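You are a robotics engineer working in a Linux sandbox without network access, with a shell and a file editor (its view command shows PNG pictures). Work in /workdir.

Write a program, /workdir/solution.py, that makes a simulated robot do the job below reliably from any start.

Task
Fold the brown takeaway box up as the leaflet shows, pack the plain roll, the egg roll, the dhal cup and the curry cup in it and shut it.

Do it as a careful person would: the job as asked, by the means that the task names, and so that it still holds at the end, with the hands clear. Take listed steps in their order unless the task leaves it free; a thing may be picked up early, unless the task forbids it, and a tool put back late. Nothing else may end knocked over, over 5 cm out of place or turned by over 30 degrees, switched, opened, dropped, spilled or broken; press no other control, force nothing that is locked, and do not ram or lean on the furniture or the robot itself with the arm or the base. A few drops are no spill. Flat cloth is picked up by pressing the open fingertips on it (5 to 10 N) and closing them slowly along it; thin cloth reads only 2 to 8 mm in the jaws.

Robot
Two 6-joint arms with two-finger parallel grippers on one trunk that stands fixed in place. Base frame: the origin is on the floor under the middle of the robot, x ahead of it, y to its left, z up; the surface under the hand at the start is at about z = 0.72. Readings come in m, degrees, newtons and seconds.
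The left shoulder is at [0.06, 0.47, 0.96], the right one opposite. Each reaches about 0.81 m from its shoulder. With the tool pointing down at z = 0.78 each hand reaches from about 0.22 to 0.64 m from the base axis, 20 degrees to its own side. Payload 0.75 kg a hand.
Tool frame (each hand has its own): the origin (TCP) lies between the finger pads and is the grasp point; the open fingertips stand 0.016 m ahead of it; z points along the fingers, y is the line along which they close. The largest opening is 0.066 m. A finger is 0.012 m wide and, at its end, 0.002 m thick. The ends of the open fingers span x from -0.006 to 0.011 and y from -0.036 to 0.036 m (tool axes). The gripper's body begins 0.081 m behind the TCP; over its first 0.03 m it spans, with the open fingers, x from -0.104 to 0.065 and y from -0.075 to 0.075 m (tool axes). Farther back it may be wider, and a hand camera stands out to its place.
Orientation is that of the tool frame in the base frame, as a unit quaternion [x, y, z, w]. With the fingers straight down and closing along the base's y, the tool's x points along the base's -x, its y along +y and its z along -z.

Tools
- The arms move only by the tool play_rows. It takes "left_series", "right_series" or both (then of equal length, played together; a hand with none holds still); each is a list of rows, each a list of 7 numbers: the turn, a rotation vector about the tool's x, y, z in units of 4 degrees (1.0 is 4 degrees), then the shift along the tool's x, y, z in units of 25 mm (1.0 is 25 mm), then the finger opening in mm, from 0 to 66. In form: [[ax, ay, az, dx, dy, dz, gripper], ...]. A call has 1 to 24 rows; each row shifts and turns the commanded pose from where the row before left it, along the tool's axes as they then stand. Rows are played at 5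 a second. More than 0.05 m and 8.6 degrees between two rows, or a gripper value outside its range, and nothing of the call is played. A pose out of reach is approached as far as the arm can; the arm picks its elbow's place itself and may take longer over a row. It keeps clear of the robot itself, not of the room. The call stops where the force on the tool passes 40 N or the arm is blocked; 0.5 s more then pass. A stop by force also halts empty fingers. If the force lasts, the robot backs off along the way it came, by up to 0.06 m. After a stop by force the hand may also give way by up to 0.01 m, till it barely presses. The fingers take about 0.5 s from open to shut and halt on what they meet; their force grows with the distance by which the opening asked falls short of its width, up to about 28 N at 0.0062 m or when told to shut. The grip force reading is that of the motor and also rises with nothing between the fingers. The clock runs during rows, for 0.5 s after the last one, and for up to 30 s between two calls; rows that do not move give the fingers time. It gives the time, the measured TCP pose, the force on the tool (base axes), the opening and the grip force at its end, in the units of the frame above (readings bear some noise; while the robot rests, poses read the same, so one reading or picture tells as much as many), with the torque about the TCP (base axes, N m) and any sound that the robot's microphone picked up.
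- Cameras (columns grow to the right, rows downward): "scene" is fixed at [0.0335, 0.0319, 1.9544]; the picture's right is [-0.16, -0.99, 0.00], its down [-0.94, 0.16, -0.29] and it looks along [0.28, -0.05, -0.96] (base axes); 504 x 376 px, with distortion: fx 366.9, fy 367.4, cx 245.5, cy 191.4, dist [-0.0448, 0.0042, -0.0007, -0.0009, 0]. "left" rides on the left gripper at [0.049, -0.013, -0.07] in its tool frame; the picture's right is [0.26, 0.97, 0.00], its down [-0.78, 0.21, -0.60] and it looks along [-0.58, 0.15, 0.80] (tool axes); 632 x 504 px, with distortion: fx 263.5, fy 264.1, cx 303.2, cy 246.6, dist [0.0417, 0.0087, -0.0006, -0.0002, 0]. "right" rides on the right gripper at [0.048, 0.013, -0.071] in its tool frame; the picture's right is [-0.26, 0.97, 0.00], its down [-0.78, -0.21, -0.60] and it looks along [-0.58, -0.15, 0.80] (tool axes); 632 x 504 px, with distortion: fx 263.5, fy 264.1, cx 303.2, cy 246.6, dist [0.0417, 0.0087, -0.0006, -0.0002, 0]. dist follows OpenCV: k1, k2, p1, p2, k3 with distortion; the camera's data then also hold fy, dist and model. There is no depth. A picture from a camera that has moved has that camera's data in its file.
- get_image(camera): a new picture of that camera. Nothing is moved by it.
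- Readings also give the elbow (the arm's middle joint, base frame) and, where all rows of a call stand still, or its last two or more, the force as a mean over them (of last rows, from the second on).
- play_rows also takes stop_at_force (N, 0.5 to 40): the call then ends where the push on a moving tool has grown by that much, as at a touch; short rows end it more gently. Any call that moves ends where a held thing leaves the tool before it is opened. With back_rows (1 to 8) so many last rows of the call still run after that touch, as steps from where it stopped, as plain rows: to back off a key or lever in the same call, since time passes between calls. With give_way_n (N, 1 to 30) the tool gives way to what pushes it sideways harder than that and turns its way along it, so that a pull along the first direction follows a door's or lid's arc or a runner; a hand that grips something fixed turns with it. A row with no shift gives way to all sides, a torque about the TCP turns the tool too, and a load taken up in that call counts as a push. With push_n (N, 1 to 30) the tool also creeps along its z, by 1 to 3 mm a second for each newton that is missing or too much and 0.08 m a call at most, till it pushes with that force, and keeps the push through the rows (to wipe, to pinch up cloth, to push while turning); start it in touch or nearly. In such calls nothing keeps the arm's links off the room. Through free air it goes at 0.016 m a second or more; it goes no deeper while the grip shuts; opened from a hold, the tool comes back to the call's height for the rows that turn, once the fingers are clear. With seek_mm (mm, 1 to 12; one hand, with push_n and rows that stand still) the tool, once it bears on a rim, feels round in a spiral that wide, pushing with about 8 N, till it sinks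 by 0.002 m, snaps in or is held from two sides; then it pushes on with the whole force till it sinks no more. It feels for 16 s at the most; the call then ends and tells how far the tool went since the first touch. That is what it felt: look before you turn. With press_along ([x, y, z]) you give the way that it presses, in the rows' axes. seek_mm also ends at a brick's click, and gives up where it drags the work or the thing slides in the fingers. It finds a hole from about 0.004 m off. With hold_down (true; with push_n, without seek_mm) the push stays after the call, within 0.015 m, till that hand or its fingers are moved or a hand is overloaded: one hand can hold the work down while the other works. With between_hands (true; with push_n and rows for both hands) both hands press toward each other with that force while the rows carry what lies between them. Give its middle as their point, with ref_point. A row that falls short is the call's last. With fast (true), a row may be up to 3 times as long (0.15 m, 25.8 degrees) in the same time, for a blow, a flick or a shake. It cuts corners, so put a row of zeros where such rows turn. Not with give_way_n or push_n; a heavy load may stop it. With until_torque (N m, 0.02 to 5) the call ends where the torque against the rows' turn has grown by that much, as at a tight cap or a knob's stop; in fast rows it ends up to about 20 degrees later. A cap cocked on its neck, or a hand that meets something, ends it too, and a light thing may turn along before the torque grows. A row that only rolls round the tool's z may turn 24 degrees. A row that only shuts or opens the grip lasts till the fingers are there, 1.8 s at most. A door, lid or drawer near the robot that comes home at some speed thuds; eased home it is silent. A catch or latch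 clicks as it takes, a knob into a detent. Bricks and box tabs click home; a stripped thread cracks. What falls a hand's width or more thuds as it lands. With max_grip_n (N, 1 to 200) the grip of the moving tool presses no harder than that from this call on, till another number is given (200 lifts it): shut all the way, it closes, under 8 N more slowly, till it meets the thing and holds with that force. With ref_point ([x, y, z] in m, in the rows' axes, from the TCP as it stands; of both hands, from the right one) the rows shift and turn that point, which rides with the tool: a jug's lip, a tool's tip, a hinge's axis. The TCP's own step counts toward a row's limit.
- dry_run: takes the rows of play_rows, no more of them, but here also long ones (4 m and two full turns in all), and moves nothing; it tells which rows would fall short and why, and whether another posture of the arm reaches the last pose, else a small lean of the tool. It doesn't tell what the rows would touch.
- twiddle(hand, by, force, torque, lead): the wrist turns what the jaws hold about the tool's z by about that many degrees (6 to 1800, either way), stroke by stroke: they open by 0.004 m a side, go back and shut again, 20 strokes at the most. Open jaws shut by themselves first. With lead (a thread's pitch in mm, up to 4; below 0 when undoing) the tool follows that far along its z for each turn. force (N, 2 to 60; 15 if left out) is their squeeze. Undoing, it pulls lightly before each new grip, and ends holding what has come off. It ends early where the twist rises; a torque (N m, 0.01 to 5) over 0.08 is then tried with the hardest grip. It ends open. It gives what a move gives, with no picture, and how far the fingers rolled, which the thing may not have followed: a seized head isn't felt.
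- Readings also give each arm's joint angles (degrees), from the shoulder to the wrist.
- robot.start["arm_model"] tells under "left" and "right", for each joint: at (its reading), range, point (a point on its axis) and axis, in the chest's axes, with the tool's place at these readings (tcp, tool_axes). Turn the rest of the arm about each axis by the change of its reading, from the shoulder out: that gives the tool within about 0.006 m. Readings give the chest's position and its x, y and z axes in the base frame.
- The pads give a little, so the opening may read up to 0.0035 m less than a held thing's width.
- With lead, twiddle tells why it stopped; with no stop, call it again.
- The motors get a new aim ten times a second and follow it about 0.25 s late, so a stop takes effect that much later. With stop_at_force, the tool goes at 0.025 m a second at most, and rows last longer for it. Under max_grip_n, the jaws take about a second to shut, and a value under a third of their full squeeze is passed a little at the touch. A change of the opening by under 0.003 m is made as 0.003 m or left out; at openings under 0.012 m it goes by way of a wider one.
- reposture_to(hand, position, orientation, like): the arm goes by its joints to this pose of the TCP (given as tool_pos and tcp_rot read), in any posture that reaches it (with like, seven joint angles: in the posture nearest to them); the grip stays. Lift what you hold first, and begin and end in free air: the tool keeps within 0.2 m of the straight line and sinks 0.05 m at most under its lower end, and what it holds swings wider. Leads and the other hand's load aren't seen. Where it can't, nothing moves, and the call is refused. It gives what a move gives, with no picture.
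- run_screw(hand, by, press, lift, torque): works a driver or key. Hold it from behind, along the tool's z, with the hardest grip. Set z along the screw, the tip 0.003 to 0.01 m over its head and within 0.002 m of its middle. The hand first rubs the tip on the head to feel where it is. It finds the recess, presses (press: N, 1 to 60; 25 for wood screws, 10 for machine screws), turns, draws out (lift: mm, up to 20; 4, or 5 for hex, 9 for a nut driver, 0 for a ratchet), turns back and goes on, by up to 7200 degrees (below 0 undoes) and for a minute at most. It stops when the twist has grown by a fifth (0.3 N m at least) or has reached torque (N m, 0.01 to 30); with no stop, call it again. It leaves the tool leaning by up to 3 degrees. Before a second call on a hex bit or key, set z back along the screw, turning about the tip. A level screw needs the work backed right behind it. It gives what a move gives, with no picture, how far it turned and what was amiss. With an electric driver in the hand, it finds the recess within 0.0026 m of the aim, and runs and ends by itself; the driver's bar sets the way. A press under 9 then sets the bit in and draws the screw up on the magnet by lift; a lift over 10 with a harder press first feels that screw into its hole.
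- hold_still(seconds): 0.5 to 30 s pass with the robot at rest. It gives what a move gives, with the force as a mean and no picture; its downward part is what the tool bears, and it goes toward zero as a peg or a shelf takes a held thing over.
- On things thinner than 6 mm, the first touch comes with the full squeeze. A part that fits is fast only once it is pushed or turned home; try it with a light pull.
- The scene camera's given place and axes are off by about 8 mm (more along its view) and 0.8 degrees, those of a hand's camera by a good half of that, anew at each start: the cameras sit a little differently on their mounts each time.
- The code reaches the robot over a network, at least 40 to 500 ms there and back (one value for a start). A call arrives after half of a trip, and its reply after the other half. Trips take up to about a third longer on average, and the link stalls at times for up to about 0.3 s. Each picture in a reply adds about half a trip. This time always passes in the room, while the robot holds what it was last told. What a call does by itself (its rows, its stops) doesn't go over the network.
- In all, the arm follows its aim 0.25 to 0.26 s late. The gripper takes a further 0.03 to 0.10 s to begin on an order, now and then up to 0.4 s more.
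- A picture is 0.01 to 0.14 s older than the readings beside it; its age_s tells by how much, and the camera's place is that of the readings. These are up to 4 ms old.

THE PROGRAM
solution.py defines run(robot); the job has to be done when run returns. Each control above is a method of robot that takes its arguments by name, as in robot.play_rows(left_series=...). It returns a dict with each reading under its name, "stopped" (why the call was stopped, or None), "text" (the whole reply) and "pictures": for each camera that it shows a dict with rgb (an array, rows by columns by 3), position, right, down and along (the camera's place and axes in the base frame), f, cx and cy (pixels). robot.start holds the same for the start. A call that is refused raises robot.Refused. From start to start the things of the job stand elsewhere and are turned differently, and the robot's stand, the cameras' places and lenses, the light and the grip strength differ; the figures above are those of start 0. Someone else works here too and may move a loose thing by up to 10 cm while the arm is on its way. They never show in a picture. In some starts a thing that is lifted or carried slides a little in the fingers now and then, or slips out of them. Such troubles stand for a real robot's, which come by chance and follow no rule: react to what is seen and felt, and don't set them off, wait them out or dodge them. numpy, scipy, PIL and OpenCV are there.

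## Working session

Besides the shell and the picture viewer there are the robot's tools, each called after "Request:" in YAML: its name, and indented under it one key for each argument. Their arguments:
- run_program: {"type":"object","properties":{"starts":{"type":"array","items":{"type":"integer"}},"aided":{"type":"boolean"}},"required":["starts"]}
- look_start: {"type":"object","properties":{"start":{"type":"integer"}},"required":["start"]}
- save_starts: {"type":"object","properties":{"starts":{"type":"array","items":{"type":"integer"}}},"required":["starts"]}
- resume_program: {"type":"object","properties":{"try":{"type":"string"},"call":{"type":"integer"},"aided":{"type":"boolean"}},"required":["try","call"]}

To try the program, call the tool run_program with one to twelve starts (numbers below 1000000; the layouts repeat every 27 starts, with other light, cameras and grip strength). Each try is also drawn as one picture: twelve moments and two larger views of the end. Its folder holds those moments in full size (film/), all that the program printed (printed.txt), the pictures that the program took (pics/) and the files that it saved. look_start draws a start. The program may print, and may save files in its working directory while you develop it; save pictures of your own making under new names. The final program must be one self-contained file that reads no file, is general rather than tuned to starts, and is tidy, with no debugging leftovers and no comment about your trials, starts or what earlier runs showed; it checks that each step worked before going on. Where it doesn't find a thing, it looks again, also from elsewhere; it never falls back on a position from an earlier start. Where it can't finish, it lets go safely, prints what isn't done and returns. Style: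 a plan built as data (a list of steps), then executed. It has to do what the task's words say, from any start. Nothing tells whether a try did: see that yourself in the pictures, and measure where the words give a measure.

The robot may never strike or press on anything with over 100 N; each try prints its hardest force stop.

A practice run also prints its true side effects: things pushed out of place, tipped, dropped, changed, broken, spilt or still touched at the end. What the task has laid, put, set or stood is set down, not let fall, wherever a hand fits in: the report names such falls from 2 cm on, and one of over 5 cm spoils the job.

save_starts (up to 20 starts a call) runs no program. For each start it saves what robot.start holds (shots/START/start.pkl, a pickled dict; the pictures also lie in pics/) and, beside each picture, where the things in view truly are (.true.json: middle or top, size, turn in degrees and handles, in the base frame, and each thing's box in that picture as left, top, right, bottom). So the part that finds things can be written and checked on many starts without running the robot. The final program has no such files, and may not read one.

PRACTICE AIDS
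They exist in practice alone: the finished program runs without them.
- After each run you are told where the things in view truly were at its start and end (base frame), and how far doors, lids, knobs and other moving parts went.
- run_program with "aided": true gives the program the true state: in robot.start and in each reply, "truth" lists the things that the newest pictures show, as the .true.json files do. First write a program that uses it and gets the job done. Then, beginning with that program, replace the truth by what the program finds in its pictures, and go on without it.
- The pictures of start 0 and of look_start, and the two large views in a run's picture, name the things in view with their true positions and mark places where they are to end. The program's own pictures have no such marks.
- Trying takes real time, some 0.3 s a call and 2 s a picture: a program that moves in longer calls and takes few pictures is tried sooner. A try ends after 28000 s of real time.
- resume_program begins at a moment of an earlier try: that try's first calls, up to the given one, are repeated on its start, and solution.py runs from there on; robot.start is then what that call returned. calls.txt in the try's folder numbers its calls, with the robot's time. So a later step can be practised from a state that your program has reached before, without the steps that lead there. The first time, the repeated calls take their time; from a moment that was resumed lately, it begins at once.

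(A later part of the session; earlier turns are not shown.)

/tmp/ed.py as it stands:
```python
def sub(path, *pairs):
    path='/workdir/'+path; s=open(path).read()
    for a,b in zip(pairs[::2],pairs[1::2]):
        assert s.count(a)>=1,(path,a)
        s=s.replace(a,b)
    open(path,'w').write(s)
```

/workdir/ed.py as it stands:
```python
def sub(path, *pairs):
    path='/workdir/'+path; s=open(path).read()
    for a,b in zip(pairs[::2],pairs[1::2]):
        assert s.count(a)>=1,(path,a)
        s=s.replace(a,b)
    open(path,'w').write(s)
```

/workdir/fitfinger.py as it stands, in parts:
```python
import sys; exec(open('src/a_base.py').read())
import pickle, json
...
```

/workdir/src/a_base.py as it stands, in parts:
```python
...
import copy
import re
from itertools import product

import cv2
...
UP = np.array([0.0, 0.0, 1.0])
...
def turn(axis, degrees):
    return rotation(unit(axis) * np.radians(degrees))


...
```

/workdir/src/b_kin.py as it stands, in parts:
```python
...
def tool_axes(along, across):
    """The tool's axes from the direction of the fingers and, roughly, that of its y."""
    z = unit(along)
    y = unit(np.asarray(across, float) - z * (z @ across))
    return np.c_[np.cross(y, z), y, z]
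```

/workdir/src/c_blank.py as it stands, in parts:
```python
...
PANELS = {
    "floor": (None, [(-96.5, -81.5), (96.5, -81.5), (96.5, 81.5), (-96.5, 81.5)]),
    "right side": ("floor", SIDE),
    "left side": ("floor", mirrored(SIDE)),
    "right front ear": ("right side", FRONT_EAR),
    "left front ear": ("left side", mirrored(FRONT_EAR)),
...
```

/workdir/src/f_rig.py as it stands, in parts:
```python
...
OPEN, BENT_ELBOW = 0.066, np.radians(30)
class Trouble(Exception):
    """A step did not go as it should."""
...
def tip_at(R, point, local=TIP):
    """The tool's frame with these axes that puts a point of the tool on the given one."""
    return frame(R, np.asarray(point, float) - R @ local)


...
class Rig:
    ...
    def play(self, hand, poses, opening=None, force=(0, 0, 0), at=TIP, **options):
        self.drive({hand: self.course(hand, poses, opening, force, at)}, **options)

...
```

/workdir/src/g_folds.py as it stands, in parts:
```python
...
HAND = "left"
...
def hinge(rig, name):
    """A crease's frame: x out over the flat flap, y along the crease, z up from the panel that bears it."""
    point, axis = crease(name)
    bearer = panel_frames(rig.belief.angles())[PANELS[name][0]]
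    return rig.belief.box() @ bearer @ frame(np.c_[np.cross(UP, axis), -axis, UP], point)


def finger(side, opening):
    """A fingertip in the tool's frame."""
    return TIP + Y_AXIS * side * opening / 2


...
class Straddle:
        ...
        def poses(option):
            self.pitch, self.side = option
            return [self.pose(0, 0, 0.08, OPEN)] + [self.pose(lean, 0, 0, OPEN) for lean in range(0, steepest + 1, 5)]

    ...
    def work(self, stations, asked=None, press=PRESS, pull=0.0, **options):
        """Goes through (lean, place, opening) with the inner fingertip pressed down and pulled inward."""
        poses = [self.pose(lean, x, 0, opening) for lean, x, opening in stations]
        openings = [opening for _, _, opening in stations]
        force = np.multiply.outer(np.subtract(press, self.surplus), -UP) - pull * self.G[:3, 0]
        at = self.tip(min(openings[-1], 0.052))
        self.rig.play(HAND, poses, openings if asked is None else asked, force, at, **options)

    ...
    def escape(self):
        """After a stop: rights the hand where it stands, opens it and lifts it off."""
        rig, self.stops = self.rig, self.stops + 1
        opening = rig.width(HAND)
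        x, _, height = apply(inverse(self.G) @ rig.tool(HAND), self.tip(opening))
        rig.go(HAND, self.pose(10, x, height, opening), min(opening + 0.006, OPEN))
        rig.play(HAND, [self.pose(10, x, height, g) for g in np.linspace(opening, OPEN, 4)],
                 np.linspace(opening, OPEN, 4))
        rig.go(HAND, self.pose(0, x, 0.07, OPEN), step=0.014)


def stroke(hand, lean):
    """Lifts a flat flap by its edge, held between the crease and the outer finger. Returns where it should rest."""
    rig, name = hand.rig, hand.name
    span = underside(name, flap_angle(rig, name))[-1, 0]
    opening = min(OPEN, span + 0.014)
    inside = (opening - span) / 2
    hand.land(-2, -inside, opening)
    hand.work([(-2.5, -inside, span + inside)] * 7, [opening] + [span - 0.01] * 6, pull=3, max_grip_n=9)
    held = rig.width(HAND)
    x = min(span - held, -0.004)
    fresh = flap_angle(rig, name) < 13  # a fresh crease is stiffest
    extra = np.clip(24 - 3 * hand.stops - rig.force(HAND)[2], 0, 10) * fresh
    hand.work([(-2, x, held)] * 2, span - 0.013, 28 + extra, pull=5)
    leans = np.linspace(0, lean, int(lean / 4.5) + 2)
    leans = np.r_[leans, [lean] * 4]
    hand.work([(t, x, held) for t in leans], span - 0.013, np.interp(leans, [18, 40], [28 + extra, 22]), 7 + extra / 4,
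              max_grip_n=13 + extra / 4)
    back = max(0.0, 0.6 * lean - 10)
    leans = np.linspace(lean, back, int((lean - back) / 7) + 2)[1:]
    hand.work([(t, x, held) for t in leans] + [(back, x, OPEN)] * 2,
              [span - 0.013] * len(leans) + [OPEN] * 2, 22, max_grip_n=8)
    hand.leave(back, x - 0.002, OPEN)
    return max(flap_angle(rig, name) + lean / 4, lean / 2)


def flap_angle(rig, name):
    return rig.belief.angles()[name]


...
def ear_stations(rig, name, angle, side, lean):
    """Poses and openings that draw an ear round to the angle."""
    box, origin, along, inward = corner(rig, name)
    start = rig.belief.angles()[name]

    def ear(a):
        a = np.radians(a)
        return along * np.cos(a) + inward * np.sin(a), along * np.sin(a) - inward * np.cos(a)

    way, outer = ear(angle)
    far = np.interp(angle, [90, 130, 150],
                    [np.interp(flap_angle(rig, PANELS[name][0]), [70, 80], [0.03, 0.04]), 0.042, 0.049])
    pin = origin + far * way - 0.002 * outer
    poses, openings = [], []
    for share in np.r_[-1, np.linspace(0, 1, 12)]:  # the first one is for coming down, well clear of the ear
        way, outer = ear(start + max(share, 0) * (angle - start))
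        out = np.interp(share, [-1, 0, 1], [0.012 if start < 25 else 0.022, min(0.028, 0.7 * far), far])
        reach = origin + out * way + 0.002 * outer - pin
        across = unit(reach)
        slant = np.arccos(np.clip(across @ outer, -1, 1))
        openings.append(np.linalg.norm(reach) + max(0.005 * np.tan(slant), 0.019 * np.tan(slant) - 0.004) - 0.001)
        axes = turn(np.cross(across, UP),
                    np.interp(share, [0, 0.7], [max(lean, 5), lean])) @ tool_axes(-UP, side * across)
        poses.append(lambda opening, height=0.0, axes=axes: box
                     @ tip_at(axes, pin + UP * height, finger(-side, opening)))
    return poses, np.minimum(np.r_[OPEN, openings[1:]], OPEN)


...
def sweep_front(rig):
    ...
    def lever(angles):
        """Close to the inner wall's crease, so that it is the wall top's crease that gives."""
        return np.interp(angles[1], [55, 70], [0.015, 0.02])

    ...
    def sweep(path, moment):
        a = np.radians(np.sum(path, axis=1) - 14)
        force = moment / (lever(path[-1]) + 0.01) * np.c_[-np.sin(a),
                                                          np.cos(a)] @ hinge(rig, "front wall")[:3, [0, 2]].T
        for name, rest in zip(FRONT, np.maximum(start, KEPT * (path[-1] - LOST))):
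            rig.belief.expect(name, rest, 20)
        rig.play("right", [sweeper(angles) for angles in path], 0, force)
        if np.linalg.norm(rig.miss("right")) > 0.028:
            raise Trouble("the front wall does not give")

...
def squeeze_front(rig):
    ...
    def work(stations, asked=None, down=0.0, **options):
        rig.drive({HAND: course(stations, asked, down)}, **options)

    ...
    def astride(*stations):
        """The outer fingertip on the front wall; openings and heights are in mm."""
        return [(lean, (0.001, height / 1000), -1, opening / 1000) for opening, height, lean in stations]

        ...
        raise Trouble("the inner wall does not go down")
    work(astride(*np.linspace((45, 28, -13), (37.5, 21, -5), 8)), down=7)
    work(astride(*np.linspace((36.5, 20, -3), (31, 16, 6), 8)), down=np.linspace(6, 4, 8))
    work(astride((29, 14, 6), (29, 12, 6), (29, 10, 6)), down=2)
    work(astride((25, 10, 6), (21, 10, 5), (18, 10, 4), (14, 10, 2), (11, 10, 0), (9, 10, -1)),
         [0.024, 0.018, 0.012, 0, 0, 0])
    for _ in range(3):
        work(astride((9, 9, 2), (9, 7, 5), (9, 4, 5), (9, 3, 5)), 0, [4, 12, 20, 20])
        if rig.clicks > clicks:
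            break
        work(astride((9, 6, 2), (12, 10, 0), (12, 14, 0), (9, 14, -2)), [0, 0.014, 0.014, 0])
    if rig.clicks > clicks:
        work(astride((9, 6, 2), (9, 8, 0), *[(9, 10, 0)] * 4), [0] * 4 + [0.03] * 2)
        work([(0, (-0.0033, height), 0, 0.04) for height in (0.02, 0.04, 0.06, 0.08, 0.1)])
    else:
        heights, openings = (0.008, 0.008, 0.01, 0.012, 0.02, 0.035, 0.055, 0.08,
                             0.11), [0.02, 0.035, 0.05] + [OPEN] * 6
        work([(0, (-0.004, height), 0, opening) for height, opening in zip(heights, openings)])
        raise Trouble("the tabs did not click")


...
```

```bash
cd /workdir && cat > a_.py <<'EOF'
from ed import sub
sub('src/g_folds.py',
'''        rig.play(HAND, [self.pose(10, x, height, g) for g in np.linspace(opening, OPEN, 4)],
                 np.linspace(opening, OPEN, 4))
''','''        wider = np.linspace(opening, OPEN, 4)
        rig.play(HAND, [self.pose(10, x, height, g) for g in wider], wider)
''',
'''    hand.work([(t, x, held) for t in leans], span - 0.013, np.interp(leans, [18, 40], [28 + extra, 22]), 7 + extra / 4,
              max_grip_n=13 + extra / 4)
''','''    press = np.interp(leans, [18, 40], [28 + extra, 22])
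    hand.work([(t, x, held) for t in leans], span - 0.013, press, 7 + extra / 4, max_grip_n=13 + extra / 4)
''',
'''    far = np.interp(angle, [90, 130, 150],
                    [np.interp(flap_angle(rig, PANELS[name][0]), [70, 80], [0.03, 0.04]), 0.042, 0.049])
''','''    square = np.interp(flap_angle(rig, PANELS[name][0]), [70, 80], [0.03, 0.04])
    far = np.interp(angle, [90, 130, 150], [square, 0.042, 0.049])
''',
'''        axes = turn(np.cross(across, UP),
                    np.interp(share, [0, 0.7], [max(lean, 5), lean])) @ tool_axes(-UP, side * across)
        poses.append(lambda opening, height=0.0, axes=axes: box
                     @ tip_at(axes, pin + UP * height, finger(-side, opening)))
''','''        tilt = np.interp(share, [0, 0.7], [max(lean, 5), lean])
        poses.append(partial(pose, turn(np.cross(across, UP), tilt) @ tool_axes(-UP, side * across)))
''',
'''        return along * np.cos(a) + inward * np.sin(a), along * np.sin(a) - inward * np.cos(a)

''','''        return along * np.cos(a) + inward * np.sin(a), along * np.sin(a) - inward * np.cos(a)

    def pose(axes, opening, height=0.0):
        return box @ tip_at(axes, pin + UP * height, finger(-side, opening))

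''',
'''"""Poses and openings that draw an ear round to the angle."""''',
'''"""Poses, each a function of opening and height, and the openings that draw an ear round to the angle."""''',
'''        force = moment / (lever(path[-1]) + 0.01) * np.c_[-np.sin(a),
                                                          np.cos(a)] @ hinge(rig, "front wall")[:3, [0, 2]].T
''','''        push = moment / (lever(path[-1]) + 0.01) * np.c_[-np.sin(a), np.cos(a)]
        force = push @ hinge(rig, "front wall")[:3, [0, 2]].T
''',
'''    if rig.clicks > clicks:
        work(astride((9, 6, 2), (9, 8, 0), *[(9, 10, 0)] * 4), [0] * 4 + [0.03] * 2)
        work([(0, (-0.0033, height), 0, 0.04) for height in (0.02, 0.04, 0.06, 0.08, 0.1)])
    else:
        heights, openings = (0.008, 0.008, 0.01, 0.012, 0.02, 0.035, 0.055, 0.08,
                             0.11), [0.02, 0.035, 0.05] + [OPEN] * 6
        work([(0, (-0.004, height), 0, opening) for height, opening in zip(heights, openings)])
        raise Trouble("the tabs did not click")
''','''    if rig.clicks == clicks:
        heights = 0.008, 0.008, 0.01, 0.012, 0.02, 0.035, 0.055, 0.08, 0.11
        openings = [0.02, 0.035, 0.05] + [OPEN] * 6
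        work([(0, (-0.004, height), 0, opening) for height, opening in zip(heights, openings)])
        raise Trouble("the tabs did not click")
    work(astride((9, 6, 2), (9, 8, 0), *[(9, 10, 0)] * 4), [0] * 4 + [0.03] * 2)
    work([(0, (-0.0033, height), 0, 0.04) for height in (0.02, 0.04, 0.06, 0.08, 0.1)])
''')
sub('src/a_base.py','import re\n','import re\nfrom functools import partial\n')
EOF
python3 a_.py && cat src/h_lid.py src/j_plan.py
```

```text
# ---------------------------------------------------------------- the back wall and the lid

LID = 0.1528


def tilt_back(rig, degrees=84.0):
    """Takes the box by its front wall and tips it backward, so that the table bends the back wall's crease."""
    def grasp(side, height=0.0):
        return rig.belief.box() @ tip_at(tool_axes(-UP, side * Y_AXIS), (0, -0.0782, 0.014 + height))

    def tipped(side, a):
        box, start = rig.belief.box(), grasp(side)
        lead = about(apply(start, TIP), -box[:3, 0], min(a, 4))
        return about(apply(box, (0, HALF_DEPTH, -CARD / 2)), -box[:3, 0], a) @ lead @ start

    side = rig.choose(HAND, (1, -1),
                      lambda side: [grasp(side, 0.07)] + [tipped(side, a) for a in np.arange(0, degrees + 1, 7)])
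    rig.travel(HAND, grasp(side, 0.07), 0.035, 0.09)
    rig.look(HAND)
    rig.play(HAND, line(rig.aimed(HAND), grasp(side, 0.05), 0.01)
             + [grasp(side, height) for height in (0.035, 0.02, 0.01)], 0.035)
    rig.trim(HAND)
    rig.play(HAND, [grasp(side)] * 5, [0.035] + [0] * 4, max_grip_n=200)
    rig.play(HAND, [tipped(side, a) for a in np.arange(0, degrees + 1, 4)], 0)
    rig.wait(8)
    back = np.arange(degrees, -1, -4)
    rig.play(HAND, [tipped(side, a) for a in back] + [grasp(side)] * 3, [0] * len(back) + [0.03] * 3)
    rig.play(HAND, [grasp(side, height) for height in (0.01, 0.025, 0.045, 0.065, 0.085)], 0.03)
    rig.view(HAND, rig.belief.box()[:3, 3], [(turn(UP, slant) @ X_AXIS, 90, 0.3) for slant in (0, -20, 20)])
    rig.review({"back wall": 35, "lid": 7})
    if flap_angle(rig, "back wall") < 20:
        raise Trouble("the back wall does not stay up")


def on_lid(wall, lid, along):
    """A point (out, up) of the lid's outer face that far from its crease, at these fold angles."""
    return WALL * heading(wall) + along * heading(wall + lid) + CARD / 2 * heading(wall + lid - 90)


def on_flap(wall, lid, flap, along):
    """The same for the lid's flap."""
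    turns = np.cumsum([wall, lid, flap])
    return heading(turns) @ (WALL, LID, along) + CARD / 2 * heading(turns[-1] - 90)


def lead_lid(rig):
    """The left hand leads the lid over and holds it by the hinge; the right braces the box and tucks the flap in."""
    def left(lean, point, which, opening, side=None):
        """The front (1) or the rear (-1) fingertip at a point."""
        side = side or chosen
        axes = turn(-Y_AXIS, lean) @ tool_axes(-UP, side * X_AXIS)
        return hinge(rig, "back wall") @ tip_at(axes, (point[0], 0, point[1]), finger(-side * which, opening)), opening

    def right(point, elevation, slant=None):
        G = hinge(rig, "back wall")
        return tip_at(pointing(turn(UP, aslant if slant is None else slant) @ G[:3, 0], elevation),
                      apply(G, (point[0], 0, point[1])))

    def fork(wall, lid, side=None):
        opening = np.interp(wall + lid, [72, 86], [OPEN, 0.04])
        return left(max(wall + lid - 150, -72), on_lid(wall, lid, LID - 0.02), -1, opening, side)

    def astride(lid, side=None):
        front, rear = on_lid(90, lid, 0.048), np.array([CARD / 2 + 0.001, WALL - 0.014])
        return left(-np.degrees(np.arctan2(*np.abs(front - rear)[::-1])), front, 1, np.linalg.norm(front - rear), side)

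    def plane(force):
        return np.asarray(force, float) @ hinge(rig, "back wall")[:3, [0, 2]].T

    def lead(stations, force=(0, 0)):
        return rig.course(HAND, [T for T, _ in stations], [g for _, g in stations], plane(force))

    def go(*args):
        rig.drive({HAND: lead(*args)})

    def bearing(lid, along):
        return 0.3 / along * heading(lid + 180)

    start, bent, flap = flap_angle(rig, "back wall"), np.clip(flap_angle(rig, "lid") - 8, 0,
                                                              40), flap_angle(rig, "lid flap")
    raising = [(wall, bent) for wall in np.linspace(start, 90, 12)] + [(90, lid)
                                                                       for lid in np.linspace(bent + 4, 44, 11)]
    brace = np.array([-2 * HALF_DEPTH - 0.008, 0.035])
    calls = (brace + (-0.03, 0.08), 45), (brace, 45), (on_flap(90, 75, 105, 0.026), 30)
    aslant = rig.choose("right", (0, -15, 15, -30, 30), lambda slant: [right(*call, slant) for call in calls])
    chosen = rig.choose(HAND, (1, -1), lambda side: [fork(*p, side)[0] for p in raising]
                        + [astride(lid, side)[0] for lid in range(44, 95, 10)])
    rig.travel(HAND, fork(start, bent)[0] @ frame(p=-UP * 0.08), OPEN, 0.2)
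    rig.look(HAND)
    rig.travel("right", right(brace - (0.03, 0), 45), 0, 0.1)
    rig.look("right")
    rig.go("right", right(brace, 45), step=0.01)
    rig.go(HAND, fork(start - 2, bent)[0] @ frame(p=-UP * 0.03), step=0.015)
    rig.go(HAND, fork(start - 2, bent)[0], step=0.015)
    for part in np.array_split(np.array(raising), 2):
        go([fork(*p) for p in part])
    far, near = on_lid(90, 44, LID - 0.02), on_lid(90, 44, 0.048)
    go([left(lean, far, -1, 0.04) for lean in np.linspace(-20, -54, 6)]
       + [left(-54, far, -1, opening) for opening in (0.03, 0.02, 0.01, 0, 0)], bearing(44, 0.13))
    alongs = np.linspace(0.125, 0.048, 9)
    go([left(lean, on_lid(90, 44, along), 1, 0) for lean, along in zip(np.linspace(-50, -25, 9), alongs)],
       [bearing(44, along) + 0.08 / along * heading(-46) for along in alongs])
    go([left(-25, near, 1, opening) for opening in np.linspace(0.01, OPEN, 6)]
       + [left(lean, near, 1, OPEN) for lean in np.linspace(-30, -54, 5)], bearing(44, 0.048))
    go([astride(lid) for lid in np.linspace(44, 61, 6)], np.linspace(bearing(44, 0.048), (-1, -7.5), 6))
    rig.go("right", right(brace + (-0.05, 0.03), 40))
    rig.go("right", right(on_flap(90, 61, flap, 0.027) + (-0.08, 0.01), 45))
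    for name, angle, doubt in (("back wall", 90, 2), ("lid", 61, 5), ("lid flap", flap, 4)):
        rig.belief.expect(name, angle, doubt)
    rig.belief.unsettle(0.005, 1.5)
    rig.look("right")
    now = flap_angle(rig, "back wall"), flap_angle(rig, "lid"), flap_angle(rig, "lid flap")
    touch = on_flap(*now, 0.03) + 0.003 * heading(sum(now) - 90)
    rig.go("right", right(touch + (-0.03, 0.02), 32))
    rig.go("right", right(touch + (0.003, 0.008), 32), step=0.012)
    rig.trim("right")
    sag = dict(rig.sag)

    def tuck(*ends, count=5):
        lids, flaps, pushes = np.linspace(ends[0], ends[-1], count).T
        points = [on_flap(90, lid, angle, 0.03) + 0.0026 * heading(lid + angle) for lid, angle in zip(lids, flaps)]
        push = np.outer(pushes, heading(-10))
        rig.drive({"right": rig.course("right", [right(point, 32) for point in points], 0, plane(push)),
                   HAND: lead([astride(lid) for lid in lids], (-1, -7) - push * (0.9, 0))})

    def insist(station):
        for _ in range(3):
            if max(abs(rig.miss(hand) @ rig.belief.box()[:3, 1]) for hand in HANDS) < 0.002:
                break
            for hand in HANDS:
                rig.trim(hand)
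            tuck(station, count=2)

    tuck((now[1], now[2], 0), (62, 84, 4))
    tuck((62.5, 88, 4.5), (65, 104, 5.5))
    insist((65, 104, 5.5))
    tuck((66.5, 104, 5.5), (77, 105, 5.5), count=8)
    rig.sag = sag
    last = on_flap(90, 77, 105, 0.03) + (-0.0026, 0)
    away = [right(last + (-off, off / 2), 32) for off in (0.002, 0.005, 0.009, 0.015, 0.03)]
    rig.drive({"right": rig.course("right", away, 0, plane(np.outer([5, 3, 1, 0, 0], heading(-10)))),
               HAND: lead([astride(lid) for lid in (78, 79, 80, 80, 80)], np.c_[[-5, -3, -1, 0, 0], [-8] * 5])})
    go([astride(lid) for lid in np.linspace(82, 93, 6)], (0, -11))
    rig.wait(5)
    rig.go(HAND, rig.aimed(HAND) @ frame(p=-UP * 0.02), step=0.005)
    rig.go(HAND, rig.aimed(HAND) @ frame(p=-UP * 0.08))


def covered(rig):
    """Whether the right hand's camera sees smooth card, and no food or shade, where the shut lid lies."""
    picture, top = rig.picture("right"), grid(np.arange(-0.08, 0.081, 0.004), np.arange(-0.065, 0.066, 0.004))
    view = inverse(rig.eye("right", picture)) @ rig.belief.box()
    pixels = picture.project(apply(view, np.dstack([top, np.full(top.shape[:2], WALL)])))
    shown = picture.inside(pixels) & (sample(picture.hidden, pixels) < 0.01)
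    shade = np.log(sample(picture.rgb[..., 0], pixels) + 10)[shown]
    return len(shade) > 300 and np.percentile(np.abs(shade - np.median(shade)), 90) < 0.45


def shut_lid(rig):
    """Shuts the lid and looks whether it stays shut with the hands clear."""
    def lid_down():
        return flap_angle(rig, "lid") + flap_angle(rig, "back wall") > 174

    def expect(angles):
        for name, (angle, doubt) in angles.items():
            rig.belief.expect(name, angle, doubt)

    sprung = {"back wall": (48, 15), "lid": (40, 20), "lid flap": (50, 10)}
    if not lid_down():
        try:
            lead_lid(rig)
        except Trouble:
            expect(sprung)
            raise
        expect({"back wall": (88, 3), "lid": (93, 20), "lid flap": (85, 3), "right lid wing": (90, 3),
                "left lid wing": (90, 3)})
    rig.park(HAND)
    rig.view("right", rig.belief.box()[:3, 3],
             [(turn(UP, slant) @ Y_AXIS, elevation, 0.25) for elevation in (70, 60, 50) for slant in (-30, 0)])
    if not covered(rig):
        expect(sprung)
        raise Trouble("the lid has sprung open")
    rig.review({"lid": 93}, "right")
    rig.park("right")
    if not lid_down():
        raise Trouble("the lid does not stay down")


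# ---------------------------------------------------------------- the job

def find_mounts(rig):
    """Finds where each hand's camera truly sits, from the open fingers in its picture."""
    for hand in HANDS:
        rig.park(hand)
        picture = rig.picture(hand)
        nominal = inverse(links(hand, rig.joints(hand))[0]) @ picture.pose
        first = Picture(rig.robot.start["pictures"][hand])
        fits = [find_mount(picture, nominal, rig.width(hand)),
                find_mount(first, nominal, rig.robot.start[hand + "_width"])]
        rig.belief.mounts[hand] = min(fits, key=lambda fit: fit[1])[0]


def find_box(rig):
    """Seeks the box all over the table from overhead, and else through the left hand's camera."""
    for hand in HANDS:
        rig.park(hand)
    rig.belief.unsettle(0.1, 30)
    try:
        rig.look("scene", reach=0.3)
    except Trouble:
        rig.view(HAND, rig.belief.box()[:3, 3], [(X_AXIS, elevation, 0.4) for elevation in (95, 80, 65)])
        rig.look(HAND, reach=0.25)


def survey(rig):
    """Finds the box, learns from several sides of it how far each arm's readings are off, and finds the food."""
    find_mounts(rig)
    rig.belief.place_box(on_table(0.45, 0.25, 0), 0.1, 30)
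    find_box(rig)
    for hand, y, views in (("right", -0.12, ((60, 85, 0.34), (90, 70, 0.3), (70, 60, 0.26))),
                           (HAND, 0.03, ((0, 90, 0.36), (-90, 90, 0.28), (80, 100, 0.28), (0, 65, 0.26)))):
        for bearing, elevation, distance in views:
            rig.view(hand, apply(rig.belief.box(), (0, y, 0)),
                     [(turn(UP, bearing) @ X_AXIS, elevation - less, distance + less / 400)
                      for less in range(0, 51, 10)])
            rig.look(hand, reach=0.05)
        rig.park(hand)
    picture = rig.picture("scene")
    rig.edge = near_edge(picture, rig.eye("scene", picture))
    seek_food(rig, FOOD)


def fold_first_side(rig):
    """Raises the side that lies handier, so that the box can be moved by it."""
    if max(flap_angle(rig, name) for name in ("right side", "left side")) < 60:
        fold_flap(rig, "right side" if rig.belief.box()[0, 3] < 0.43 else "left side", 83)


def recover(rig):
    """Lets go, lifts the hands clear and finds the box anew."""
    let_go(rig)
    find_box(rig)


def let_go(rig):
    for hand in HANDS:
        try:
            rig.grip(hand, min(rig.width(hand) + 0.012, OPEN), max_grip_n=200)
            if apply(rig.aimed(hand), TIP)[2] < TABLE + 0.2:
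                rig.go(hand, rig.aimed(hand) @ frame(p=-UP * 0.06), step=0.012)
        except (Trouble, rig.robot.Refused) as trouble:
            print(f"letting go: {trouble}")


PLAN = [
    ("look over the table", survey),
    ("fold a side up", fold_first_side),
    ("set the blank square", bring_box),
    ("fold the right side up", fold_flap, "right side", 83),
    ("fold the left side up", fold_flap, "left side", 83),
    ("set the blank square", bring_box, 0.415, 0.23),
    ("fold the right front ear in", fold_ear, "right front ear"),
    ("fold the left front ear in", fold_ear, "left front ear"),
    ("fold the right back ear in", fold_ear, "right back ear"),
    ("fold the left back ear in", fold_ear, "left back ear"),
    ("check the front ears", check_ears, "front"),
    ("set the box square", bring_box),
    ("fold the front wall up", tilt_box),
    ("bring the box near the right arm", bring_box, 0.415, 0.2, 0.135),
    ("fold the wall top and the inner wall over", roll_over),
    ("check the back ears", check_ears, "back"),
    ("set the box square", bring_box, 0.415, 0.21),
    ("fold the right lid wing up", fold_flap, "right lid wing", 94),
    ("move the box away from the left shoulder", bring_box, 0.445, 0.21),
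    ("fold the left lid wing up", fold_flap, "left lid wing", 94),
    ("fold the lid flap up", fold_flap, "lid flap", 56),
    ("set the box square", bring_box, 0.415, 0.21),
    ("fold the back wall up", tilt_back),
    ("look for the food", seek_food, FOOD),
    *[(f"pack the {name}", pack, name) for name in FOOD],
    ("bring the box near the right arm", bring_box, 0.415, 0.16),
    ("shut the lid", shut_lid),
]


def run(robot):
    rig = Rig(robot)
    for index, (title, action, *arguments) in enumerate(PLAN):
        for attempt in range(4):
            try:
                if attempt:
                    recover(rig)
                action(rig, *arguments)
                break
            except (Trouble, robot.Refused) as trouble:
                print(f"{title}: {trouble}")
        else:
            let_go(rig)
            print("Not done:", "; ".join(step[0] for step in PLAN[index:]))
            return
    print("The box is folded, packed and shut.")
```

```bash
cd /workdir && cat src/i_pack.py
```

```text
# ---------------------------------------------------------------- moving the box

def food_rim(name, T):
    """Points round a thing's outline."""
    size = (ROLL if "roll" in name else CUP) / 2
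    a = np.radians(np.arange(0, 360, 15))
    ring = np.c_[np.cos(a), np.sin(a), 0 * a]
    return apply(T, (np.clip(1.3 * ring, -1, 1) if "roll" in name else ring) * size)


def in_box(rig, point):
    x, y, _ = apply(inverse(rig.belief.box()), point)
    return abs(x) < HALF_WIDTH and abs(y) < HALF_DEPTH


def good_place(rig, x, y, front):
    """A square place for the box at that x and y, but safely on the table and at least `front` from the food."""
    x = max(x, rig.edge + 0.118)
    rims = [food_rim(name, T) for name, T in rig.food.items() if not in_box(rig, T[:3, 3])]
    return on_table(x, max([y] + [py + front for rim in rims for px, py, _ in rim if abs(px - x) < 0.11]), 0,
                    TABLE + CARD / 2)


def bring_box(rig, x=0.415, y=0.24, front=0.21, slack=1.0):
    """Slides the box to a good place by one of its upright walls."""
    target = good_place(rig, x, y, front)
    off = gap(target, rig.belief.box()) + (0, 0.0045, 0, 0, 0, 0)
    walls = ["front wall"] if locked(rig) else [name for name in ("left side", "right side")
                                                if flap_angle(rig, name) > 60]
    if not walls or np.abs(off[[0, 1, 5]] / (0.016, 0.02, 0.1)).max() < slack:
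        return

    def grasp(box, name, side, pitch, height=0.0):
        wall = inverse(rig.belief.box()) @ hinge(rig, name)
        out = np.interp(height, [0, 0.012], [0.02, 0.04]) / np.tan(np.radians(flap_angle(rig, name)))
        middle = (out - 0.0033 * locked(rig), 0, 0.032 + height)
        return box @ wall @ tip_at(turn(X_AXIS, pitch) @ tool_axes(-UP, side * X_AXIS), middle)

    options = [(name, side, pitch) for pitch in (0, 15, -15) for name in walls for side in (1, -1)]
    hold = rig.choose(HAND, options, lambda hold: [grasp(box, *hold, height) for box in (rig.belief.box(), target)
                                                   for height in (0.05, 0)])
    rig.travel(HAND, grasp(rig.belief.box(), *hold, 0.05), 0.04, 0.18 if flap_angle(rig, "back wall") > 20 else 0.11)
    rig.look(HAND)
    box = rig.belief.box()
    rig.play(HAND, [grasp(box, *hold, height) for height in (0.04, 0.025, 0.012, 0.004, 0)], 0.036)
    rig.trim(HAND)
    rig.play(HAND, [grasp(box, *hold)] * 4, 0, max_grip_n=200)
    if not 0.001 < rig.width(HAND) < 0.014:
        raise Trouble("the wall is not in the fingers")
    rig.play(HAND, [grasp(T, *hold) for T in line(box, target, 0.012, 3.0)] + [grasp(target, *hold)] * 2, 0)
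    rig.belief.place_box(on_table(*target[:2, 3], yaw_of(target)), 0.005, 2)
    rig.play(HAND, [grasp(target, *hold, height) for height in (0, 0, 0, 0.012, 0.03, 0.055)],
             [0.012, 0.025, 0.03, 0.036, 0.045, OPEN])
    rig.review()
    if np.abs(gap(target, rig.belief.box())[[0, 1, 5]] / (0.03, 0.03, 0.2)).max() > 1:
        raise Trouble("the box has not come along")


# ---------------------------------------------------------------- packing

PLACES = {"plain roll": (0.052, 0.002), "egg roll": (-0.052, 0.002), "dhal cup": (0.0, -0.025),
          "curry cup": (0.0, 0.035)}
GENTLE_GRIP, HOVER, FOUND = 4.0, 0.068, 0.31
PALM = list(product((-0.104, 0.065), (-0.075, 0.075), [-0.081]))  # corners of the gripper's body
STAND = 0.19  # how far ahead the robot's own stand reaches


def other(hand):
    return HANDS[hand == HANDS[0]]


def width_of(name):
    return (ROLL if "roll" in name else CUP)[0]


def holding(name, spin, pitch, lean, along):
    """The tool's frame in that of a thing that it holds."""
    height, depth = (0.0135, 0.005) if "roll" in name else (0.025, 0.012)
    return tip_at(turn(UP, spin) @ turn(Y_AXIS, lean) @ pointing(Y_AXIS, 90 - pitch),
                  (0, along, height + 0.0002 * abs(lean)), TIP - UP * depth)


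def clearance(rig, name, points):
    """How far points stand from the other food and from the box's walls."""
    gaps = [0.05]
    for neighbour, T in rig.food.items():
        if neighbour != name:
            x, y, z = np.abs(apply(inverse(T), points)).T
            aside = np.hypot(x, np.maximum(y - 0.042,
                                           0)) - 0.021 if "roll" in neighbour else np.hypot(x, y) - CUP[0] / 2
            gaps += list(np.maximum(aside, z - CUP[2]))
    x, y, z = np.abs(apply(inverse(rig.belief.box()), points)).T
    return min(gaps + list(np.maximum(np.abs(np.maximum(x - HALF_WIDTH, y - HALF_DEPTH + 0.003)) - 0.003, z - WALL)))


def finger_room(rig, name, T):
    """The clearance of the fingers round a thing, with the tool at this pose."""
    fingers = [TIP + (x * (0.005 + 0.2 * up), side * (width_of(name) / 2 + 0.005 + 0.42 * up), -up)
               for x in (-1, 1) for side in (-1, 1) for up in (0, 0.015, 0.04)]
    return clearance(rig, name, apply(T, fingers))


def skew(name, way):
    """By how many degrees the fingers close askew on a roll."""
    return abs((way[0] + 90) % 180 - 90) * ("roll" in name)


def holds(rig, name, neat):
    """The ways to take a thing, or only those neat enough for the box; the upright and roomy ones first."""
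    def cost(way):
        room = finger_room(rig, name, rig.food[name] @ holding(name, *way))
        return np.abs(way) @ (0, 1, 2, 3000) + 2 * skew(name, way) + 40 * (way[1] > 36) - 5000 * min(room, 0.005)

    pitches = (0, 8, -8, 15, -15) + (() if neat else (22, 29, 36, 42))
    if "cup" in name:
        return sorted(product(range(0, 360, 15), pitches, [0], [0]), key=cost)
    if neat:
        return sorted(product((0, 180), pitches, (0, 5, -5), [0]), key=cost)
    spins = [spin + askew for spin in (0, 180) for askew in (0, 12, -12, 24, -24)]
    return sorted(product(spins, pitches, (0, 5, -5, 10, -10, 14, -14), (0, 0.015, -0.015)), key=cost)


def reaches(rig, hand, *poses):
    if min(apply(T, PALM)[:, 0].min() for T in poses) < STAND:
        return False
    return rig.posture(hand, [raised(T, height) for T in poses for height in (0, HOVER)])[1] > 3.5


def into_box(rig, name):
    """The left hand, its way to take a thing and the thing's frame in the box, or None where it can't."""
    for way in holds(rig, name, neat=True):
        T = holding(name, *way)
        if reaches(rig, HAND, rig.food[name] @ T):
            for spin in (0, 180) if "roll" in name else (120, 60, -120, -60):
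                place = on_table(*PLACES[name], spin - way[0], CARD / 2)
                if reaches(rig, HAND, rig.food[name] @ T, rig.belief.box() @ place @ T):
                    return HAND, way, place, True
    return None


def into_reach(rig, name):
    """A hand, its way to take a thing, and a free place from which the left hand can then take it."""
    here, box = rig.food[name], rig.belief.box()
    places = [on_table(x, y, yaw, TABLE) for x in np.arange(rig.edge + 0.04, 0.56, 0.02)
              for y in np.arange(-0.1, box[1, 3] - HALF_DEPTH - 0.02, 0.02) for yaw in range(0, 360, 30)
              if np.linalg.norm((x, y) - SHOULDERS[HAND][:2]) < 0.585]
    places = [T for T in places
              if food_rim(name, T)[:, 0].min() > rig.edge + 0.015 and clearance(rig, name, food_rim(name, T)) > 0.012]
    places.sort(key=lambda T: np.linalg.norm(gap(here, T) * (1, 1, 0, 0, 0, 0.03)))
    for way in holds(rig, name, neat=False):
        hold = holding(name, *way)
        for hand in HANDS:
            if reaches(rig, hand, here @ hold):
                for T in places:
                    roomy = reaches(rig, hand, T @ hold) and finger_room(rig, name, T @ hold) > 0.004
                    if roomy and reaches(rig, hand, here @ hold, T @ hold):
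                        return hand, way, T, False
    raise Trouble(f"no hand reaches the {name}")


def see_food(rig, camera, picture, name, centre, reach, most=FOUND):
    """Notes where a picture shows a thing, and tells whether it does."""
    T, misfit = find_food(picture, rig.eye(camera, picture), name, centre, reach, rig.belief.box())
    known = rig.food.pop(name, T)
    if "cup" in name or T[:3, 0] @ known[:3, 0] < 0:
        T = T @ frame(turn(UP, yaw_of(known) - yaw_of(T) if "cup" in name else 180))
    if misfit < most:
        rig.food[name] = T
    return misfit < most


def seek_food(rig, names):
    """Looks for things through the hands' cameras, from one place after another. Returns those still missing."""
    middle = rig.belief.box()[:2, 3]
    views = [("right", (0.45, -0.06), 0.34), (HAND, (0.45, 0.04), 0.3), (HAND, (0.32, 0.08), 0.26),
             (HAND, middle, 0.25), (HAND, (0.56, 0.1), 0.25), (HAND, middle + (0.1, 0), 0.34),
             ("right", (0.34, -0.06), 0.25), ("right", (0.56, -0.06), 0.25), ("right", (0.45, -0.18), 0.25)]
    for hand, place, distance in views:
        way = np.r_[place - SHOULDERS[hand][:2], 0]
        rig.park(other(hand))
        rig.view(hand, np.r_[place, TABLE], [(way, elevation, distance) for elevation in (95, 85, 75, 65, 55, 45)])
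        picture = rig.picture(hand)
        names = [name for name in names if not see_food(rig, hand, picture, name, (0.45, 0.1), 0.32)]
        if not names:
            break
    rig.park("right")
    return names


def take(rig, hand, name, way):
    """Looks at a thing from above and closes the fingers round it. Tells whether it lay as expected and is held."""
    hold, expected = holding(name, *way), rig.food[name]
    rig.travel(hand, raised(expected @ hold, HOVER), OPEN, 0.12)
    if not see_food(rig, hand, rig.picture(hand), name, expected[:2, 3], 0.11):
        return False
    if np.abs(gap(expected, rig.food[name]) / (0.02, 0.02, 1, 1, 1, 0.2)).max() > 1:
        return False
    spare = (0.01 if in_box(rig, expected[:3, 3]) else 0.016) + 0.0005 * skew(name, way)
    T, opening = rig.food[name] @ hold, min(width_of(name) + spare, OPEN)
    rig.play(hand, [raised(T, height) for height in (0.055, 0.042, 0.032, 0.026)], opening)
    rig.trim(hand)
    rig.play(hand, [raised(T, height) for height in (0.018, 0.01, 0.004, 0)], opening)
    rig.grip(hand, 0, 8, max_grip_n=GENTLE_GRIP)
    if not grips(rig, hand, name):
        release(rig, hand, name, T)
    return grips(rig, hand, name)


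def grips(rig, hand, name):
    return rig.opening[hand] == 0 and abs(rig.width(hand) - width_of(name)) < 0.012


def lower(rig, hand, T):
    rig.play(hand, [raised(T, height) for height in (HOVER, 0.055, 0.042, 0.034)], carrying=True)
    rig.trim(hand)
    rig.play(hand, [raised(T, height) for height in (0.027, 0.02, 0.013, 0.007, 0.003, 0, -0.001)], carrying=True)


def release(rig, hand, name, T):
    opening = min(max(width_of(name), rig.width(hand) + 0.002) + 0.007, OPEN)
    rig.play(hand, [raised(T, height) for height in (0, 0, 0, 0.004, 0.012, 0.025, 0.045, HOVER, HOVER)],
             [opening] * 7 + [OPEN] * 2)


def picture_past(rig, name, way):
    """A picture of the left hand's camera in which the thing that it holds counts as hidden."""
    picture, T = rig.picture(HAND), inverse(holding(name, *way) @ rig.belief.mounts[HAND])
    rims = np.vstack([food_rim(name, T @ frame(p=UP * height)) for height in (0.005, CUP[2])])
    hull = cv2.convexHull(np.round(picture.project(rims)).astype(np.int32))
    picture.hide(cv2.fillConvexPoly(np.zeros(picture.grey.shape, np.uint8), hull, 1))
    return picture


def carry(rig, hand, name, way, place, boxed):
    """Moves a thing to a place, given in the box's frame if it is to be boxed. If that fails, it is put back."""
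    def goal():
        return rig.belief.box() @ place if boxed else place

    rig.park(other(hand))
    if not take(rig, hand, name, way):
        return
    hold = holding(name, *way)
    origin = rig.food[name] @ hold
    try:
        rig.play(hand, [raised(origin, height) for height in (0.004, 0.012, 0.025, 0.04, 0.055, HOVER)], carrying=True)
        if boxed:
            rig.travel(hand, raised(rig.belief.box() @ on_table(0, 0, yaw_of(place)) @ hold, 0.11),
                       clear=HOVER, carrying=True)
            rig.belief.unsettle(0.003, 1)
            rig.look(hand, picture=picture_past(rig, name, way))
        rig.travel(hand, raised(goal() @ hold, HOVER), clear=HOVER, carrying=True)
        lower(rig, hand, goal() @ hold)
    except Trouble:
        rig.grip(hand, 0, 5)
        if not grips(rig, hand, name):  # it has slipped out of the fingers
            rig.go(hand, raised(rig.aimed(hand), 0.04), OPEN)
            del rig.food[name]
            return
        rig.travel(hand, raised(origin, HOVER), clear=HOVER + 0.015)
        lower(rig, hand, origin)
        release(rig, hand, name, origin)
        raise
    rig.food[name] = goal()
    release(rig, hand, name, goal() @ hold)
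    see_food(rig, hand, rig.picture(hand), name, goal()[:2, 3], 0.04, FOUND + 0.08)


def packed(rig, name):
    off = gap(rig.belief.box() @ on_table(*PLACES[name], 0), rig.food[name])
    return abs(off[0]) < 0.009 and abs(off[1]) < 0.012 and ("cup" in name or abs(np.sin(off[5])) < 0.15)


def pack(rig, name):
    """Puts a thing in its place in the box, by way of a place on the table where the left hand does not reach it."""
    for _ in range(8):
        if name not in rig.food and seek_food(rig, [name]):
            raise Trouble(f"the {name} is nowhere to be seen")
        if packed(rig, name):
            return
        hand, way, place, boxed = into_box(rig, name) or into_reach(rig, name)
        carry(rig, hand, name, way, place, boxed)
    raise Trouble(f"the {name} does not lie in its place")
```

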